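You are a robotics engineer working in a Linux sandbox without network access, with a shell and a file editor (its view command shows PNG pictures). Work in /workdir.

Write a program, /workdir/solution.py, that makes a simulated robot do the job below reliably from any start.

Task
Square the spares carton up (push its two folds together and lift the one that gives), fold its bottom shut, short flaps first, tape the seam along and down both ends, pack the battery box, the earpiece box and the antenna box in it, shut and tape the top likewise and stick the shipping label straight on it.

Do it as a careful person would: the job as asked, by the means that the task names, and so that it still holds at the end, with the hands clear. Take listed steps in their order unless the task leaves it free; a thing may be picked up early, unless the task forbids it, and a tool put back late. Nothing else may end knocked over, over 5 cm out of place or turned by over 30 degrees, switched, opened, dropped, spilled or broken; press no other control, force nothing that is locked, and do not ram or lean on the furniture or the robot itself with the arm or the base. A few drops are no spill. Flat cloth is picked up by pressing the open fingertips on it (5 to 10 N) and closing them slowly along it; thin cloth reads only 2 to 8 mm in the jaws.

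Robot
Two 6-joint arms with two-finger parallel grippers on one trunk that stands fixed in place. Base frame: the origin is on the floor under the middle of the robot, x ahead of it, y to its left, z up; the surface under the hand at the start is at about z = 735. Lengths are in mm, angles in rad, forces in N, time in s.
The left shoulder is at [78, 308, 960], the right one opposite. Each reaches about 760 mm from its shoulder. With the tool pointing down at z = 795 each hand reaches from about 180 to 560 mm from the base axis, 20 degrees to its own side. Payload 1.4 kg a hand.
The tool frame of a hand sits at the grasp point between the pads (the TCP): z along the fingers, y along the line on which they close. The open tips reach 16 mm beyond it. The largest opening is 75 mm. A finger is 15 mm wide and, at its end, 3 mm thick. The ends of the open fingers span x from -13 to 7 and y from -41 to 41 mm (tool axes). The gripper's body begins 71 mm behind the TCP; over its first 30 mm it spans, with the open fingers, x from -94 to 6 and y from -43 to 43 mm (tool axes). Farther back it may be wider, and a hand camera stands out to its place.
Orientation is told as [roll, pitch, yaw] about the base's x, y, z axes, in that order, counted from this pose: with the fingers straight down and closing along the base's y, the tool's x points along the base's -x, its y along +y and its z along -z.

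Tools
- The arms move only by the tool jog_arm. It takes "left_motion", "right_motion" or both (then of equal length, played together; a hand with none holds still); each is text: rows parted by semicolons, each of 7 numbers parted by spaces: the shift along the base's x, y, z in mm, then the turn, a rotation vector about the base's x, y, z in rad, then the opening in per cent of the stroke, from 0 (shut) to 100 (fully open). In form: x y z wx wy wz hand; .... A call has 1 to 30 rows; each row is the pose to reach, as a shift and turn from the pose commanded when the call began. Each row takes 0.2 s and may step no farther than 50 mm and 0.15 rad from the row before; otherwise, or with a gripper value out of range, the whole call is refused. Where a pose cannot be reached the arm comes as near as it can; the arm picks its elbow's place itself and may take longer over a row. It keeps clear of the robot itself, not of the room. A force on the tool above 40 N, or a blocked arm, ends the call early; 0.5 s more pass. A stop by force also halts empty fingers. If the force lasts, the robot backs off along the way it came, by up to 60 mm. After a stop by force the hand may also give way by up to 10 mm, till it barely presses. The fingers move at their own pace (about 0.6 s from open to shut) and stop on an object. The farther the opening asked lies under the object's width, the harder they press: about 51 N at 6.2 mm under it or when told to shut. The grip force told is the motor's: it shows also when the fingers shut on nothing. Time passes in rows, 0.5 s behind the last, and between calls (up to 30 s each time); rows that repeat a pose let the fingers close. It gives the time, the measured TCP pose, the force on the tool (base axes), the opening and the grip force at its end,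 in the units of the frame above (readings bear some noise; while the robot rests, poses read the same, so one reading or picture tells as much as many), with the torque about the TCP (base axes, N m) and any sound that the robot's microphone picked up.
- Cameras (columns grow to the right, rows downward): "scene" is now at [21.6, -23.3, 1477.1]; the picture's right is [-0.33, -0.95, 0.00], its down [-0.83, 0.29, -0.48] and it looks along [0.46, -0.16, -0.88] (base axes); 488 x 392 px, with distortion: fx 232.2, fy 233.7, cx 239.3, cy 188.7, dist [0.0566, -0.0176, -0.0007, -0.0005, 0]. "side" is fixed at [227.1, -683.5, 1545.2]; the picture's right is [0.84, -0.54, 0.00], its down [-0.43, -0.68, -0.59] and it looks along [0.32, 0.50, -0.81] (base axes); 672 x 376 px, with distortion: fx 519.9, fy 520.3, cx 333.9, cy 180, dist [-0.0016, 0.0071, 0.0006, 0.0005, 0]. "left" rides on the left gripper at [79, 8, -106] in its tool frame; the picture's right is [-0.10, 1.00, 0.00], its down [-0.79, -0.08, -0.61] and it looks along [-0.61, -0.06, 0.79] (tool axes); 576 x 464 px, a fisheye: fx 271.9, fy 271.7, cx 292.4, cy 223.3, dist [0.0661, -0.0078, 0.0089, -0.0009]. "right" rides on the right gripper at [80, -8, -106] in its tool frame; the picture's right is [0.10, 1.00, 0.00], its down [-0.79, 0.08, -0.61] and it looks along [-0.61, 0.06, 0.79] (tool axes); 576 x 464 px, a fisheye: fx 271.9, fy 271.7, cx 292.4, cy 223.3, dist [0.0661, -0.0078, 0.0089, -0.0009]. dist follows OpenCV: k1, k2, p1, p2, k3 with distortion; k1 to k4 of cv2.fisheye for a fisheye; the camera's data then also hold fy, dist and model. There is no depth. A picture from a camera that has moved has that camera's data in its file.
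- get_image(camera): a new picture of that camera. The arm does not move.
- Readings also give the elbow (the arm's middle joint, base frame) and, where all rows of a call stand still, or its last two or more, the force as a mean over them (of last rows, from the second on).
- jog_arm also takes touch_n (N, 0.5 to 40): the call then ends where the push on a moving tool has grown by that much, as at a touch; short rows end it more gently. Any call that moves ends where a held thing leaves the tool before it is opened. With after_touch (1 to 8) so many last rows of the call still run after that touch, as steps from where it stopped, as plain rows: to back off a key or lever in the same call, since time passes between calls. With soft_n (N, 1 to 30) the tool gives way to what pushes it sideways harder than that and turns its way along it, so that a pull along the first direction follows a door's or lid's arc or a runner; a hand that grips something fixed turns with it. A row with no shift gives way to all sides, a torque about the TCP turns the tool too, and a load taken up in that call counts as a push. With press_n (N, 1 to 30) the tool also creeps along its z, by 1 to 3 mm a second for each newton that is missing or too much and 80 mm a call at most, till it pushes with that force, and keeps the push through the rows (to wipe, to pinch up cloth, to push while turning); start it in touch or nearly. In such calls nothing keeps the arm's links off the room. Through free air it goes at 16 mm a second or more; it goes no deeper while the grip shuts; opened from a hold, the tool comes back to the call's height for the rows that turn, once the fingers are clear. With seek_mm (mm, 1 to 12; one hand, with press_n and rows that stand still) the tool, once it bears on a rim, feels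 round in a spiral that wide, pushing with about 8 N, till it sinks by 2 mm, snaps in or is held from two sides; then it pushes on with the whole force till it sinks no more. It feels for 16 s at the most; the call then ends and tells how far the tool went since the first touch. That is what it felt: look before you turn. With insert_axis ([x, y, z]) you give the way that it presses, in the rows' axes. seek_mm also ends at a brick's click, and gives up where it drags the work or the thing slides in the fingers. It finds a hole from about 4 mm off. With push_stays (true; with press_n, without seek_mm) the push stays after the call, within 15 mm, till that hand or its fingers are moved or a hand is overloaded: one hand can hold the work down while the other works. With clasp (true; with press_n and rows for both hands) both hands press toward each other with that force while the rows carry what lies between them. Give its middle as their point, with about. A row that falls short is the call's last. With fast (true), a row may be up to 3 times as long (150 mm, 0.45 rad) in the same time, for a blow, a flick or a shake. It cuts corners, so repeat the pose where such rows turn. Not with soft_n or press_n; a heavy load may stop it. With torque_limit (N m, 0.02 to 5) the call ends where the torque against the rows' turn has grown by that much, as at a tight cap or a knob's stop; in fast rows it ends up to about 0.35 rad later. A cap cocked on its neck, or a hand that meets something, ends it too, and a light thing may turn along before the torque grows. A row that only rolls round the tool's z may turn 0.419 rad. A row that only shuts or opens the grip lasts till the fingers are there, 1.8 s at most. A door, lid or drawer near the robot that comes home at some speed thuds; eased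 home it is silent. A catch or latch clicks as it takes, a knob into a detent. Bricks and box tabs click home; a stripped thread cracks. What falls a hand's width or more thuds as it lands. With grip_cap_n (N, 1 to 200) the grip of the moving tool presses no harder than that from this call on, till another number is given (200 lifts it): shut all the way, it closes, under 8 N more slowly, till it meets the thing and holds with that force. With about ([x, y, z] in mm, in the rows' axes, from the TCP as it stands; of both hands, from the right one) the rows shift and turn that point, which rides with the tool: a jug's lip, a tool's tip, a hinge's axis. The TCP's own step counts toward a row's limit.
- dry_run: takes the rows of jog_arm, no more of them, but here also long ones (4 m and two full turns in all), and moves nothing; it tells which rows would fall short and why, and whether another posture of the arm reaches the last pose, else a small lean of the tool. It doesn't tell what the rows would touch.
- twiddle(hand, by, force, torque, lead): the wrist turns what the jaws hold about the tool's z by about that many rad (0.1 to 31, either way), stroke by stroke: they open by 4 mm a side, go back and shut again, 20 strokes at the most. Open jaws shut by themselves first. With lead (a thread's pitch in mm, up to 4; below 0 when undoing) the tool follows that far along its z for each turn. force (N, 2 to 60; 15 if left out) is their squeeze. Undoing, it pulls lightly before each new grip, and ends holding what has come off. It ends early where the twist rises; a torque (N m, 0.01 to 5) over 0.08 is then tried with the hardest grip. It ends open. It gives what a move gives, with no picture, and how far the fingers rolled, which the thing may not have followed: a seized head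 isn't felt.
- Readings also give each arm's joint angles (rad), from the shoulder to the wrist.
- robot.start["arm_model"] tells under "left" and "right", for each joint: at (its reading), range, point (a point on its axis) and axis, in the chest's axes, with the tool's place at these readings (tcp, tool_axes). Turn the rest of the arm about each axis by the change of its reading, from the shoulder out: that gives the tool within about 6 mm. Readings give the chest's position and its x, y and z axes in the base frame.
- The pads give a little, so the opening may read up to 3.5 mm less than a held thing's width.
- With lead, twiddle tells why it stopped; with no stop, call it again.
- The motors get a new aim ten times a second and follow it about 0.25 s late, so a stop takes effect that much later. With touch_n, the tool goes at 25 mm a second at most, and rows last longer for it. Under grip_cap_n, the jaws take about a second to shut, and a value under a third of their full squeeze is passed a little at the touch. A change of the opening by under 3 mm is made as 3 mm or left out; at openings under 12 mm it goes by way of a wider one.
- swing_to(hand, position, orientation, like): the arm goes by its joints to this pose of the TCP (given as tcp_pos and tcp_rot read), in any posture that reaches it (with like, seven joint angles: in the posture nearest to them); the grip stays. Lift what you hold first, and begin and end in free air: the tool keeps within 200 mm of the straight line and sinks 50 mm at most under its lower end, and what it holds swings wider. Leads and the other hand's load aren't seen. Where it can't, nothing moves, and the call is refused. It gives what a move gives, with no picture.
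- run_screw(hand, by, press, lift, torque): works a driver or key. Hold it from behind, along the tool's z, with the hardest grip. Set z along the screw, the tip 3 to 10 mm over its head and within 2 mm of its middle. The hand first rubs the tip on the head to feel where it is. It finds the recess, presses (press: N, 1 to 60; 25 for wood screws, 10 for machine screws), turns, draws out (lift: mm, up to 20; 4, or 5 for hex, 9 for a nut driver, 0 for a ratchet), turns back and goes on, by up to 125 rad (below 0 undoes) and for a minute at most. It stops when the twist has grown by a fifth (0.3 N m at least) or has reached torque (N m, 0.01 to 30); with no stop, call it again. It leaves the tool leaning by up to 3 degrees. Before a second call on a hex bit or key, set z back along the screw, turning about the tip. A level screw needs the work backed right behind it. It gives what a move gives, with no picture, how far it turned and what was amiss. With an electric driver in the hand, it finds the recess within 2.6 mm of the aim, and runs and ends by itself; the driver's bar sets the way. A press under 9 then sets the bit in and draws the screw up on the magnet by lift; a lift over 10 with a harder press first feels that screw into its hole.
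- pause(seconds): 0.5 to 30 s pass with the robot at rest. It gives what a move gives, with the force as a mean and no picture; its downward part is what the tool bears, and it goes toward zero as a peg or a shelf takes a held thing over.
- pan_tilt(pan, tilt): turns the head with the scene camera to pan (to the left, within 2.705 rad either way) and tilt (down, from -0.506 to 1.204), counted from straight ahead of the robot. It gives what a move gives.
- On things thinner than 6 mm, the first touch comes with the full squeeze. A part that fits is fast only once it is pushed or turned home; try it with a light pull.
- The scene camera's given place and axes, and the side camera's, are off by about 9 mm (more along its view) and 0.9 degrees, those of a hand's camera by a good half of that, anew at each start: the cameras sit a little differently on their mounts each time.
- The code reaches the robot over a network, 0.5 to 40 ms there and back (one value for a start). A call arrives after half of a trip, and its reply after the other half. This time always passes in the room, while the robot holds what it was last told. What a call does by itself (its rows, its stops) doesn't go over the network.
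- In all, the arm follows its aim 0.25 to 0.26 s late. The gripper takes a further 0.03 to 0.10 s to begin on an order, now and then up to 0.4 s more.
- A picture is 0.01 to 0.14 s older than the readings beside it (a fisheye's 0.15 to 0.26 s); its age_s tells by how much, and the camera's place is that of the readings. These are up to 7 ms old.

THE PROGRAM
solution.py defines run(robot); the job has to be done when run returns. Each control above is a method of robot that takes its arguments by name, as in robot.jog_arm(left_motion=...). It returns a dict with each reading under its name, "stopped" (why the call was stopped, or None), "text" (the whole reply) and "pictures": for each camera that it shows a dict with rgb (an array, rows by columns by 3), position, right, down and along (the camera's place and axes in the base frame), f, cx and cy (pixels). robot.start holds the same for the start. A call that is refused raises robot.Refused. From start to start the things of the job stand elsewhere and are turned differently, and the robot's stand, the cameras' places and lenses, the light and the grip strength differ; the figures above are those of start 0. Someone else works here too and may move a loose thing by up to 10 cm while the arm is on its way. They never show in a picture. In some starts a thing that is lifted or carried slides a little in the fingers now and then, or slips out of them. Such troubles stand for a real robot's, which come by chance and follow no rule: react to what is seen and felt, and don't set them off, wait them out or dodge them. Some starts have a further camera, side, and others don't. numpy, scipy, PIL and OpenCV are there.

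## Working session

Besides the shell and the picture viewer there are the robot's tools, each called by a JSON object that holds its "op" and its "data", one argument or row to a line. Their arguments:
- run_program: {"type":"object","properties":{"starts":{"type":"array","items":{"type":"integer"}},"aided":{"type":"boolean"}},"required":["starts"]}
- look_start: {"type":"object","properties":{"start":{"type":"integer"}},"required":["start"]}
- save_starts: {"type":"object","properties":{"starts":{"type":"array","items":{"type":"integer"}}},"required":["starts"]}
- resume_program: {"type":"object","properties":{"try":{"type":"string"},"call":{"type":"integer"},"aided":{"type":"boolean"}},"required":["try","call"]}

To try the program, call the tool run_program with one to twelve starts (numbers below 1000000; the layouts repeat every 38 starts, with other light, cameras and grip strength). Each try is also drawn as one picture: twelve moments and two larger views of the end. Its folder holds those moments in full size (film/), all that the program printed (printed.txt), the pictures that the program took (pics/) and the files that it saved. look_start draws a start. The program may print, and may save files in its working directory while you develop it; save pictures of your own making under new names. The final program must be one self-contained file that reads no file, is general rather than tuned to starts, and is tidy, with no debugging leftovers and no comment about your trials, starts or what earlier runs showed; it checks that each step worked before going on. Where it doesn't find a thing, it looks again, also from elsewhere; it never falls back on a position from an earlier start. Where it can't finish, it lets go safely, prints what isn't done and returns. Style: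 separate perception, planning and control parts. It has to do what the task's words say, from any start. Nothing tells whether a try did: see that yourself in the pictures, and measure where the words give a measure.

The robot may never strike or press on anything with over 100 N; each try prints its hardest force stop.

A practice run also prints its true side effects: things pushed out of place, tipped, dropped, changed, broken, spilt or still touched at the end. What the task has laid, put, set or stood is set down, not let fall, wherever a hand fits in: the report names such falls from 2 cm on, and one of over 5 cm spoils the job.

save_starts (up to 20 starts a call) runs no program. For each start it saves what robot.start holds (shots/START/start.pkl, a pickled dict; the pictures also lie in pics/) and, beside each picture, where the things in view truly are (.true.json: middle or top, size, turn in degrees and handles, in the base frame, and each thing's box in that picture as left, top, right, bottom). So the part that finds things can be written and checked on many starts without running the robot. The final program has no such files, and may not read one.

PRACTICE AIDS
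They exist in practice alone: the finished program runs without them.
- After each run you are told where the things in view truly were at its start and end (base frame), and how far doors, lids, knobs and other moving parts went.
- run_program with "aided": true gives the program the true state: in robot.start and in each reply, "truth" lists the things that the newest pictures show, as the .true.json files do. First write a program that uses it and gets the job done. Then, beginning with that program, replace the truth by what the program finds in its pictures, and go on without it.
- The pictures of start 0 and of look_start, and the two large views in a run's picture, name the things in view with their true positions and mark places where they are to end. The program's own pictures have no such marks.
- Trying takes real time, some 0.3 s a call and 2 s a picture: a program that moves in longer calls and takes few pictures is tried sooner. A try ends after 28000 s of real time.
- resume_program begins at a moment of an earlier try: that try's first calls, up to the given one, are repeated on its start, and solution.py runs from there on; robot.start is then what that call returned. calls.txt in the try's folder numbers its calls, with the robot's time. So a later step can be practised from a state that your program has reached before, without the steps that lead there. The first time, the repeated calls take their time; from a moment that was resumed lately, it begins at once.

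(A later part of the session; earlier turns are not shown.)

```bash
cd /workdir; wc -l src/*.py; cat src/job.py
```

```text
   212 src/control.py
    89 src/eyes.py
   261 src/geometry.py
   709 src/job.py
   520 src/perception.py
   776 src/planning.py
   256 src/things.py
  2823 total
from eyes import *

# ======================================================================================================================
# The steps of the job
# ======================================================================================================================

FINGERTIPS = Load(TIP * EZ)
BOX_SQUEEZE = 12.0


def succeeds(action):
    try:
        action()
    except Failed as trouble:
        print(f'Trouble: {trouble}.')
        return False
    return True


class Job:
    """Each step looks first, and returns True if it finds its work done; else it does the next part of that work."""

    def __init__(self, robot):
        self.arms = Arms(robot)
        self.eyes = Eyes(robot, self.arms)
        self.things = self.arms.things
        self.layout = self.grip = self.grasp = self.gun_spot = None
        self.unfolded, self.overfolded, self.packed = set(), [], []

    def plan(self):
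        """What is to be done, the step that does it, and how many turns it may take."""
        return [('look the table over', self.survey, 4),
                ('move the tape gun aside', lambda: self.move_gun(self.layout.aside), 8),
                ('square the carton up', self.square_up, 18),
                ('stand the carton on end', self.stand_up, 7),
                ('fold the bottom shut', self.fold_shut, 18),
                ('tape the bottom', self.tape, 14),
                ('turn the carton over', self.turn_over, 10),
                ('pack the boxes', self.pack, 20),
                ('fold the top shut', self.fold_shut, 18),
                ('tape the top', self.tape, 14),
                ('stick the label on', self.label, 6),
                ('put the tape gun back', lambda: self.move_gun(self.layout.back), 8)]

    def repeat(self, step, turns):
        for _ in range(turns):
            try:
                if step():
                    return True
            except Failed as trouble:
                print(f'Trouble: {trouble}.')
                self.let_go()
        return False

    def let_go(self):
        """Sets the gun down if it is held, and frees both hands. What fails is tried once more after the rest."""
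        parts = [self.put_gun_back] + [partial(part, hand) for part in (self.arms.release, self.arms.draw_back)
                                       for hand in HANDS]
        for part in [part for part in parts if not succeeds(part)]:
            succeeds(part)

    def stand_clear(self):
        self.arms.rest()
        return True

    @property
    def carton(self):
        return self.things['carton']

    @property
    def table(self):
        return self.things['table']

    # Looking ----------------------------------------------------------------------------------------------------------

    def survey(self):
        if 'scene' not in self.eyes.mounts:
            self.eyes.calibrate_head()
        table = self.eyes.find('table', find_table)
        leaflet = self.eyes.search(lambda picture: find_leaflet(picture, table))
        if leaflet:
            self.things['leaflet'] = leaflet
        self.see_feeder()
        for hand in HANDS:
            if hand not in self.eyes.mounts:
                self.eyes.calibrate_arm(hand, self.see_flat)
        fixed = self.arms.obstacles('table', 'gun', 'carton', *BOX_SIZES)
        self.layout = Layout(table, fixed, self.see_gun(), self.see_flat())
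        self.see_boxes()
        return True

    def see_feeder(self):
        guess = Feeder(self.table.x + 350, self.table.y - 170, 0)
        return self.eyes.find('feeder', lambda picture: find_feeder(picture, guess, 200, self.table))

    def see_gun(self):
        guess = Gun(self.table.x + 210, self.table.y - 820, 0)
        return self.eyes.find('gun', lambda picture: find_gun(picture, guess, 200, range(-48, 97, 8), self.table))

    def see_flat(self):
        guess = Tube(self.table.x + 190, self.table.y - 430, -90)
        return self.eyes.find('carton', lambda picture: find_flat(picture, guess, 200, range(-180, 0, 6), self.table))

    def see_box(self, name):
        """A box as the head sees it; failing that, as behind the carton, the left hand looks down on it."""
        def finder(picture):
            box = find_box(picture, Box(self.table.x + 190, self.table.y - 190, 0, name), 300, self.table)
            return box if box and not is_hidden(picture, box, self.carton) else None

        box, last = self.eyes.search(finder), self.things.get(name)
        if last and not box:
            outward = unit(EZ + 0.3 * unit(np.r_[last.xy - self.carton.xy, 0]))
            box = find_box(self.eyes.look_at('left', last.origin, outward, 330), last, 150, self.table)
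        return self.eyes.note(name, box)

    def see_boxes(self):
        return [self.see_box(name) for name in BOX_SIZES if name not in self.packed]

    def see_carton(self, *guesses, turn=20):
        """The carton in the likeliest of these states, each given with its doubts."""
        return self.eyes.find('carton', lambda picture: find_likeliest(picture, guesses, turn, self.table))

    def see_lying(self):
        tube = self.carton
        return self.see_carton(*[(replace(tube, angle=angle), {'angle': np.maximum(angle + vec(-10, 0, 10), 2)})
                                 for angle in ((2, 30, 60, 90) if tube.angle > 10 else (2,))])

    def see_standing(self):
        doubts = {side: range(-15, 106, 10) for side in self.unfolded}
        self.unfolded = set()
        return self.see_carton((self.carton, doubts))

    # Moving things on the table ---------------------------------------------------------------------------------------

    def drag(self, ways, name, force):
        """The hands bear on a thing with their fingertips and take it along."""
        def aims(stations, down, onward=0.0):
            return {hand: [way.aim(i, 0, onward * unit(way.tip(i) - way.tip(i - 1) + 1e-6) - down * EZ) for i in stations]
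                    for hand, way in ways.items()}

        for hand, way in ways.items():
            self.arms.loads[hand] = FINGERTIPS
            self.arms.travel(hand, workable(way, f'drag the {name}').aim(0, 0))
        self.eyes.confirm(name, hand if len(ways) == 1 else None)
        last = len(way.p) - 1
        self.arms.go(step=8, **aims([1], 0))
        self.arms.go(rise=2.5, **aims([1, 1], force))
        level = self.arms.point(hand)[2]
        for i in range(2, last):
            self.arms.go(step=10, turn=0.05, **aims([i], force, 0.45 * force + 0.2))
            if self.arms.point(hand)[2] < level - 15:
                raise Failed(f'the fingertips slipped off the {name}')
        self.arms.go(step=15, **aims([last - 1, last], 0))
        self.arms.loads.update(dict.fromkeys(ways, Load()))

    def drag_carton(self, spot):
        self.drag(shut_dragging_ways(self.carton, spot, self.arms.obstacles('carton')), 'carton', 5)
        self.things['carton'] = self.carton.put(spot)

    def park_box(self, keep_out):
        """Slides one box out of the way or into reach; False if none needs it."""
        boxes = self.see_boxes()
        moves = parking_moves(boxes, keep_out, self.arms.obstacles('table', *BOX_SIZES), self.layout)
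        if moves:
            self.slide_box(*moves[0])
        return bool(moves)

    def slide_box(self, box, goal):
        way = sliding_way(box, goal, self.arms.around('left', box.name))
        self.grip_box(box, way)
        self.things[box.name] = goal
        self.arms.go(step=12, left=[way.aim(3), way.aim(4)])
        self.arms.go(step=15, cap=200, left=[Aim(grip=box.opening - 12)] * 3 + [way.aim(-1)])

    def grip_box(self, box, way):
        self.arms.travel('left', workable(way, f'take the {box.name}').aim(0, box.opening))
        self.eyes.confirm(box.name, 'left')
        self.arms.go(step=12, left=way.aim(1))
        self.arms.jaws('left', *[0] * 8, cap=BOX_SQUEEZE)
        self.check_box(box)

    def check_box(self, box):
        if abs(self.arms.width('left') - box.size[1]) > 10:
            raise Failed(f'the {box.name} is not between the fingers')

    def pinch(self, way):
        """The left hand comes down over an upright flap and shuts on it."""
        self.arms.travel('left', way.aim(0, 60))
        self.arms.go(step=15, left=way.aim(1))
        self.arms.jaws('left', 30, 10, 0, 0, 0, cap=200)
        self.check_pinch()

    def check_pinch(self):
        if not 1 < self.arms.width('left') < 7:
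            raise Failed('the flap is not between the fingers')

    def unpinch(self):
        self.arms.go(left=[Aim(push=ZERO)] + [Aim(grip=grip) for grip in (15, 30, 45, 60)])
        aim = self.arms.aims['left']
        self.arms.go(step=15, left=Aim(aim.p - 45 * aim.R[:, 2] + 15 * EZ))

    def tow(self, spot):
        way = workable(towing_way(self.carton, spot, self.arms.around('left', 'carton')), 'tow the carton')
        self.pinch(way)
        self.things['carton'] = self.carton.put(spot)
        self.arms.go(step=10, turn=0.04, left=[way.aim(i, push=0.8 * EZ) for i in (3, 4)])
        self.unpinch()

    # The tape gun -----------------------------------------------------------------------------------------------------

    def take_gun(self, way):
        gun = self.things['gun']
        self.arms.travel('right', workable(way, 'take the tape gun').aim(0, 60))
        self.eyes.confirm('gun', 'right')
        self.arms.go(step=15, right=way.aim(1))
        self.arms.go(cap=200, right=[Aim(grip=grip) for grip in (40, 30, 0, 0, 0)])
        self.check_gun()
        self.grip, self.grasp, self.gun_spot = gun.local(way.p[1]), gun.R.T @ way.R[1], self.things.pop('gun')
        self.arms.loads['right'] = Load((Gun.ROLLER - self.grip) @ self.grasp, (Gun.BALANCE - self.grip) @ self.grasp,
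                                        Gun.WEIGHT, gun_balls(self.grasp, self.grip))
        self.arms.go(step=10, right=Aim(way.p[1] + 25 * EZ))
        self.check_gun()

    def check_gun(self):
        if not 17 < self.arms.width('right') < 27:
            raise Failed("the tape gun's handle is not between the fingers")

    def put_gun(self, spot):
        p, R = spot.world(self.grip), spot.R @ self.grasp
        self.arms.go(turn=0.08, right=Aim(p + 25 * EZ, R))
        self.arms.go(step=8, right=Aim(p))
        self.arms.loads['right'], self.things['gun'], self.grasp = Load(), spot, None
        self.arms.go(right=[Aim(), Aim(), Aim(grip=30), Aim(grip=45), Aim(grip=60), Aim(), Aim(p + 55 * EZ)])

    def put_gun_back(self):
        if self.grasp is not None and self.arms.width('right') < 10:
            self.grasp = None
        if self.grasp is not None:
            spot = self.gun_spot
            self.arms.go(right=[Aim(push=ZERO), Aim(self.arms.aims['right'].p + 20 * EZ)])
            self.arms.travel('right', Aim(spot.world(self.grip) + 55 * EZ, spot.R @ self.grasp))
            self.put_gun(spot)

    def move_gun(self, spot, leeway=18):
        gun, obstacles = self.see_gun(), self.arms.around('right', 'gun')
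        if gun.near(spot, leeway, leeway / 2):
            return True
        way = gun_moving_way(gun, spot, obstacles)
        if way.score < 0.1 and gun.yaw > -10 and gun_moving_way(gun, gun, obstacles).score < 0.1:
            return self.drag({'right': gun_nudging_way(gun, obstacles)}, 'gun', 0)
        self.take_gun(way)
        self.put_gun(spot)

    # Squaring the carton up -------------------------------------------------------------------------------------------

    def square_up(self):
        tube = self.see_lying()
        if tube.angle > 84:
            return True
        if tube.angle < 10:
            if self.park_box(self.layout.keep_out(tube)):
                return False
            if not self.layout.suits(tube):
                stop = self.layout.next_stop(tube)
                self.drag(flat_dragging_ways(tube, stop, self.arms.obstacles('carton')), 'carton', 5)
                self.things['carton'] = tube.put(stop)
                return False
        line, score = squaring_line(tube, self.arms.obstacles('carton'))
        if score < -0.15:
            raise Failed('the hands have no room to square the carton up')
        self.raise_wall(line)
        self.overfold(line)

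    def raise_wall(self, tube):
        """Pushes the two folds together and lifts the one that gives."""
        arms, rows = self.arms, [row for row in RAISING if row[0] > min(tube.angle, 85) - 4]
        angle, force, lag, lean = rows[0]
        arms.travel('left', backing_aim(tube, 25, 60))
        arms.travel('right', raising_aim(tube, angle, 25, lag - 60, lean))
        self.eyes.confirm('carton')
        self.things['carton'] = replace(self.carton, angle=92)
        for out, push, down in ((18, 0, 3), (2, 3, 3), (2, 0.3 * force, 6), (2, 0.6 * force, 7)):
            arms.go(step=8, rise=2, left=backing_aim(tube, out, 0, push=push * tube.a - down * EZ),
                    right=raising_aim(tube, angle, out, lag + 3, lean, -push * tube.a - 2 * EZ * (angle < 10)))
            self.check_folds(tube, angle)
        for angle, force, lag, lean in rows:
            arms.go(step=4 if angle < 12 else 10, rise=2.5, left=Aim(push=force * tube.a - (3 + force / 6) * EZ),
                    right=raising_aim(tube, angle, 2 + 0.4 * lag, lag, lean, -force * tube.a))
            self.check_folds(tube, angle)

    def check_folds(self, tube, angle):
        left, right = (tube.local(self.arms.point(hand))[0] for hand in HANDS)
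        if right - left < 2 * Tube.HALF_FLOOR + Tube.WALL * cos(angle) - 45:
            raise Failed('a fingertip slipped off its fold')

    def overfold(self, tube):
        """Holds the wall far beyond square for a while, so that it springs back to square."""
        arms = self.arms
        arms.go(turn=0.07, left=backing_aim(tube, 3, 3, 1.5, 2 * tube.a - 3 * EZ))
        arms.go(step=10, right=[overfolding_aim(tube, angle, 2) for angle in (100, 110, 118)] + [overfolding_aim(tube, 120, 1, 3)])
        arms.pause(20)
        p = arms.aims['left'].p
        arms.go(step=15, left=[Aim(push=ZERO), Aim(p - 40 * tube.a + 30 * EZ), Aim(p - 120 * tube.a + 200 * EZ)])
        arms.go(step=10, right=overfolding_aim(tube, 137, 1, 3))
        arms.pause(25)
        arms.go(step=10, right=[overfolding_aim(tube, angle) for angle in range(130, 60, -10)])
        arms.go(right=Aim(arms.aims['right'].p + 30 * tube.a + 50 * EZ))

    def stand_up(self):
        """Pinches the upper bottom flap, and stands the carton on its top flaps."""
        arms, spot = self.arms, self.layout.standing
        if isinstance(self.carton, Tube):
            self.see_lying()
        else:
            self.see_carton((self.carton, {}), (self.layout.flat.toward(spot, 0.5), {'angle': (80, 90, 100)}), turn=30)
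        if isinstance(self.carton, Carton):
            return True
< truncated lines 327-425 >
...carton.shut(), {})), self.layout.taping[self.carton.rim]
        self.unfolded = set()
        if carton.front > 80 and self.is_taped():
            return True
        if not self.fold_long_flaps():
            return False
        if not self.layout.suits_taping(carton):
            return self.drag_carton(spot)
        way = gun_way(self.see_gun(), self.arms.around('right', 'gun'))
        if way.score < 0.15 and not self.move_gun(self.layout.ready, 6):
            return False
        self.take_gun(way)
        self.arms.go(right=Aim(self.arms.aims['right'].p + 60 * EZ))
        self.check_gun()
        self.hold_seam()
        Taping(self).run()
        self.put_gun_back()

    def is_taped(self):
        """The head sees the seam and the left end; the right hand has to look at the right end."""
        carton, picture, edge = self.carton, self.eyes.picture(), HALF_LONG - 8
        if (taped_share(picture, carton, (-edge, 0, 4), (edge, 0, 4)) < 0.94
                or taped_share(picture, carton, (-HALF_LONG, 0, -6), (-HALF_LONG, 0, -38)) < 0.85):
            return False
        picture = self.eyes.look_at('right', carton.at(HALF_LONG, 0, -25), carton.a, 200, 0.8)
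        return taped_share(picture, find_again(picture, carton) or carton, (HALF_LONG, 0, -6), (HALF_LONG, 0, -38)) > 0.85

    def hold_seam(self):
        way = workable(seam_holding_way(self.carton, self.arms.obstacles('carton')), 'hold the long flaps')
        self.arms.travel('left', way.aim(0, 100))
        self.eyes.confirm('carton')
        self.unfolded.update(LONG_FLAPS)
        self.arms.go(step=12, left=[way.aim(1, push=-3 * EZ), way.aim(2, push=-8 * EZ)])
        if self.arms.point('left')[2] > self.carton.rim - 15:
            self.arms.go(left=Aim(push=-22 * EZ))
        if not -15 < self.arms.point('left')[2] - self.carton.rim < 30:
            raise Failed('the long flaps are not held flat')
        self.things['carton'], self.unfolded = self.carton.shut(), set()

    # Turning the carton over ------------------------------------------------------------------------------------------

    def turn_over(self):
        upright, spot, first = self.layout.packing, self.layout.rolling, 0
        carton = self.see_carton((spot.put(self.carton), {}), turn=25)
        roll = find_roll(self.eyes.picture(), carton)
        if roll == 180:
            self.things['carton'], self.overfolded = upright.put(carton), []
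            return True
        if roll == 90:
            first, carton = ON_SIDE, replace(carton, rim=TABLE + 2 * HALF_WIDE - 4)
            spot = Carton(*rolling_blocks(spot, upright)[first].middle[:2], upright.yaw)
            upright = Carton(*carton.world(spot.local(upright.origin))[:2], carton.yaw)
        if carton.near(spot, 22, 8):
            self.roll(rolling_blocks(carton, upright)[first:], [row[4] for row in ROLLING[first:]])
        else:
            self.things['carton'] = carton
            self.drag_carton(spot)
            self.things['carton'] = replace(self.carton, rim=RIM_BOTTOM_UP)

    def roll(self, blocks, downs):
        """Clasps the end walls near an upper edge, and rolls the carton over backward between the fingers."""
        def aims(stations, force):
            return {hand: [way.aim(i, 0, TOWARD_MIDDLE[hand] * force * blocks[i].R[:, 0] - downs[i] * EZ)
                           for i in stations] for hand, way in ways.items()}

        def apart(i, out, back):
            return {hand: Aim(way.p[i] - TOWARD_MIDDLE[hand] * out * blocks[i].R[:, 0] - back * way.R[i][:, 2],
                              way.R[i], 0, ZERO) for hand, way in ways.items()}

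        arms, obstacles = self.arms, self.arms.obstacles('carton')
        ways = {hand: workable(clasping_way(hand, blocks, obstacles), 'turn the carton over') for hand in HANDS}
        for hand, aim in apart(0, 25, 0).items():
            arms.loads[hand] = Load(13 * EZ)
            arms.travel(hand, aim)
        arms.go(step=8, rise=2.5, **{hand: aims([0], 0)[hand] + aims([0], 10)[hand] for hand in HANDS})
        for last in range(1, len(blocks)):
            if min(abs(arms.force(hand) @ blocks[last - 1].R[:, 0]) for hand in HANDS) < 2.5:
                raise Failed('the carton slipped out of the clasp')
            arms.go(step=12, turn=0.05, **aims([last], 10))
        arms.go(**aims([last], 0))
        arms.go(step=15, **apart(last, 12, 35))
        arms.loads.update(dict.fromkeys(HANDS, Load()))
        self.things['carton'] = self.layout.packing

    # Packing ----------------------------------------------------------------------------------------------------------

    def pack(self):
        if len(self.packed) == len(BOX_SIZES):
            return True
        carton, boxes = self.see_standing(), self.see_boxes()
        box, spot = boxes[0], self.layout.filling(carton, boxes)
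        if not carton.near(spot, 12, 4):
            return self.tow(spot)
        way = grasping_way(box, self.arms.around('left', box.name))
        if way.score < 0.05 and self.park_box([carton.body()]):
            return False
        self.take_box(box, way)
        self.put_box(box, carton)
        self.look_inside()

    def take_box(self, box, way):
        arms, (length, width, height) = self.arms, box.size
        self.grip_box(box, way)
        middles = box.world(grid((15 - length / 2, 0, length / 2 - 15), [0], [height / 2]).T)
        arms.loads['left'] = Load(balls=np.c_[(middles - way.p[1]) @ way.R[1], [width / 2 + 3] * 3])
        del self.things[box.name]
        arms.go(step=15, left=way.aim(0))
        self.check_box(box)

    def put_box(self, box, carton):
        """Sets a box on the floor and, gripped anew at its end, draws it to the middle, clear of the short flaps."""
        def aims(*stations):
            return [packing_aim(carton, NEAREST + along, *rest) for along, *rest in stations]

        arms, (length, width, _), lane = self.arms, box.size, LANES[box.name]
        arms.travel('left', *aims((3, 0, 965)))
        self.check_box(box)
        arms.go(step=15, left=aims((3, 0, 880), (3, 0, 800)))
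        for lane in lane + vec(0, 9, -9):
            arms.go(step=8, left=aims((0, lane, 795, None, ZERO), (0, lane, 760), (0, lane, 753, None, -1.5 * EZ)))
            if arms.point('left')[2] < 768:
                break
        arms.loads['left'], loose = Load(), [Aim(grip=(width + 9) / STROKE)] * 4
        back = min(13, NEAREST + FROM_END - length / 2)
        arms.go(step=6, left=loose + aims((back + 2, lane, 757, None, ZERO)) + [Aim()] * 2 + [Aim(grip=0)] * 5
                + aims((-2, lane, 759)) + [Aim()] * 2 + loose)
        arms.go(step=12, cap=200, left=aims((0, lane, 800)))
        if len(self.packed) == 1:
            arms.go(step=8, left=[Aim(grip=0)] * 3 + aims((-4, 0, 795), (-4, 0, 757)))
            arms.jaws('left', 15, 30, 45, 60, 72, 72, 50, 40)
            arms.go(step=12, left=aims((-4, 0, 800)))
        arms.go(step=18, left=aims((3, 0, 805), (3, 0, 965)))

    def look_inside(self):
        picture = self.eyes.look_at('left', self.carton.at(0, 0, -75), EZ, 320)
        self.packed = [name for name in BOX_SIZES if is_inside(picture, self.carton, name)]

    # Labelling --------------------------------------------------------------------------------------------------------

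    def label(self):
        carton = self.see_carton((self.carton, {}))
        label = find_label(self.eyes.picture(), carton)
        if label:
            self.press_label(label)
            return True
        feeder = self.see_feeder()
        peeling, laying = labelling_ways(feeder, carton, self.arms.obstacles('feeder', 'carton'))
        arms = self.arms
        arms.travel('left', workable(peeling, 'take the label').aim(0, 30))
        arms.go(step=8, cap=200, left=[peeling.aim(1), peeling.aim(2)] + [Aim(grip=grip) for grip in (15, 8, 0, 0, 0)])
        arms.go(step=8, left=[peeling.aim(i) for i in range(3, len(PEELING))])
        self.eyes.hand_picture('left')
        arms.loads['left'] = Load(balls=vec((0, 0, 50, 45), (0, 0, 85, 45)))
        arms.travel('left', workable(laying, 'lay the label').aim(0), step=30, turn=0.1)
        arms.go(step=5, left=[laying.aim(i) for i in range(1, 6)])
        arms.loads['left'] = Load()
        way = self.dab(carton.at(35, LABEL_LANE, 4))
        arms.go(step=4, left=[laying.aim(6, 14)] * 4 + [laying.aim(7), laying.aim(8)])
        arms.go(step=15, right=[Aim(push=ZERO), way.aim(-1)])

    def dab(self, point):
        """The right fingertips come down on a point and press on it."""
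        way = workable(pressing_way('right', point[None], self.arms.around('right', 'carton')), 'press the label')
        self.arms.travel('right', way.aim(0, 0))
        self.arms.go(step=8, right=[way.aim(1), way.aim(1, push=-8 * EZ), Aim()])
        return way

    def press_label(self, label):
        points = label.world(grid((46, 23, 0, -23, -46), [0], [label.z - TABLE]).T)
        way = workable(pressing_way('right', points, self.arms.around('right', 'carton')), 'press the label')
        self.arms.travel('right', way.aim(0, 0))
        for i in range(1, len(points) + 1):
            above = Aim(way.p[i] + 14 * EZ, way.R[i], 0, ZERO)
            self.arms.go(step=10, right=[above, way.aim(i), way.aim(i, push=-8 * EZ), Aim(), Aim(push=ZERO), above])
        self.arms.go(right=way.aim(-1))


class Taping:
    """One run of the gun: up the right end, along the seam and down the left end, where the blade cuts the tape.

    A station is the roller's place along the seam and above the rim, the gun's lean, and its push along a and down.
    """
    WALL, TOP = HALF_LONG + ROLLER_RADIUS, 4 + ROLLER_RADIUS

    def __init__(self, job):
        self.job, self.arms, self.carton, self.grasp, self.lead = job, job.arms, job.carton, job.grasp, ZERO
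        self.low = -56 if job.carton.rim == RIM_BOTTOM_UP else -44

    @staticmethod
    def place(along, up, lean, push=0.0, down=0.0):
        """Where the roller is to be read: under a push, the wrist bends aside by more than its motors tell."""
        return vec(along, -0.5 * push, up)

    def aim(self, along, up, lean, push=0.0, down=0.0):
        """A carton that has given way to the roller is pushed the less for it."""
        push = min(push + 0.11 * max(-self.job.carton.local(self.carton.origin)[0] - 3, 0), 0) if push < -1 else push
        along, across, up = self.place(along, up, lean, push) + self.lead
        return roller_aim(self.carton, self.grasp, along, up, lean, across, push * self.carton.a - down * EZ)

    def roller(self):
        return self.carton.local(self.arms.point('right', (Gun.ROLLER - Gun.GRIP) @ self.grasp))

    def move(self, *stations, step=8):
        """Goes through stations and tells what was heard. The next move makes up for the roller's drift."""
        self.arms.sounds = ''
        self.arms.go(step=step, turn=0.05, rise=2.5, right=[self.aim(*station) for station in stations])
        self.job.check_gun()
        free = np.abs(self.arms.aims['right'].push @ self.carton.R) < 2
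        self.lead = np.clip(self.lead + 0.6 * free * (self.place(*stations[-1]) - self.roller()), -25, 25)
        return self.arms.sounds

    def sight(self):
        """Finds how far the roller really is to the side of the seam, as the gun sags in the fingers."""
        self.arms.travel('right', self.aim(90, 45, 14))
        self.job.check_gun()
        self.see_seam()
        (p, R), expected, across = self.arms.pose('right'), self.carton.world(self.roller()), self.carton.b
        seen = self.job.eyes.search(lambda picture: find_roller(picture, expected, R @ self.grasp.T), hands=())
        if seen is None:
            raise Failed('the roller was not found')
        seen = expected + (seen - expected) @ across * across
        self.grasp = self.grasp @ Rotation.align_vectors([(expected - p) @ R], [(seen - p) @ R])[0].as_matrix()

    def see_seam(self):
        self.carton = self.carton.put(find_again(self.job.eyes.picture(), self.job.carton.put(self.carton)) or self.carton)

    def settle(self, *stations):
        """Goes through stations and stays at the last till the roller is on the seam, as the carton may give way."""
        self.move(*stations)
        for _ in range(2):
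            self.see_seam()
            if abs((self.place(*stations[-1]) - self.roller())[1]) < 5:
                break
            self.move(stations[-1])
        if norm(self.place(*stations[-1]) - self.roller()) > 45:
            raise Failed('the roller does not bear on the carton')

    def climb(self):
        wall, low = self.WALL, self.low - 4
        self.move((wall + 30, 45, 14), (wall + 25, low, 14), step=20)
        self.move((wall + 16, low, 14))
        self.settle((wall + 3, low, 14), (wall, low + 2, 14, -6.5))
        for up in (-36, -18):
            self.settle((wall, up, 15, -6.5))
        self.move((wall, -14, 16), (wall + 3, 20, 20), (HALF_LONG - 8, 22, 24), (HALF_LONG - 8, self.TOP, 26, 0, 3))
        self.carton = replace(self.carton, rim=self.carton.rim + np.clip(self.roller()[2] - self.TOP, -18, 10))
        self.settle((HALF_LONG - 10, self.TOP, 26, 0, 7))

    def cross(self, *places):
        for along in places:
            self.move((along, self.TOP, np.interp(along, (-100, 50, 115), (42, 35, 26)), -0.5, 7.5))

    def descend(self):
        wall = -self.WALL
        for along in (-112, -128, -140, -152):
            self.move((along, self.TOP, 42, 0, 6.5))
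            if self.roller()[2] < -3:
                break
        self.lead = ZERO
        self.move((wall - 6, -18, 43))
        self.move((wall - 3, -18, 43))
        self.move((wall, -20, 43, 6.5, 1.5))
        self.move((wall, -34, 44, 6.5, 1))
        self.move((wall, self.low + 4, 44, 6.5, 1))
        for lean in range(41, 25, -3):
            if 'snap' in self.move((wall, self.low + 4, lean, 6.5, 1)):
                break
        self.move((wall, self.low + 4, lean), (wall - 35, self.low + 8, 35), (wall - 35, 50, 35), step=15)

    def run(self):
        arms, a, b = self.arms, self.carton.a, self.carton.b
        way = workable(side_holding_way(self.carton, arms.obstacles('carton')), 'hold the carton')
        self.sight()
        self.climb()
        self.cross(90, 50)
        p = arms.aims['left'].p
        arms.go(left=[Aim(p - 20 * a, push=ZERO), Aim(p + 25 * EZ - 80 * a + 30 * b)])
        arms.travel('left', Aim(way.p[2] + 60 * EZ + 90 * b - 40 * a, way.R[2], 0))
        self.see_seam()
        self.cross(10, -35, -80)
        arms.go(left=[Aim(way.p[2] + 40 * EZ + 30 * b), way.aim(2), way.aim(2, push=-22 * EZ)])
        self.descend()
        arms.go(left=[Aim(push=ZERO), Aim(way.p[2] + 30 * EZ + 40 * b)])
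        arms.rest(['left'])


def run(robot):
    job = Job(robot)
    plan = job.plan()
    while plan and job.repeat(*plan[0][1:]):
        plan.pop(0)
    if plan:
        print('Not done:', '; '.join(what for what, _, _ in plan))
    job.repeat(job.stand_clear, 2)
```

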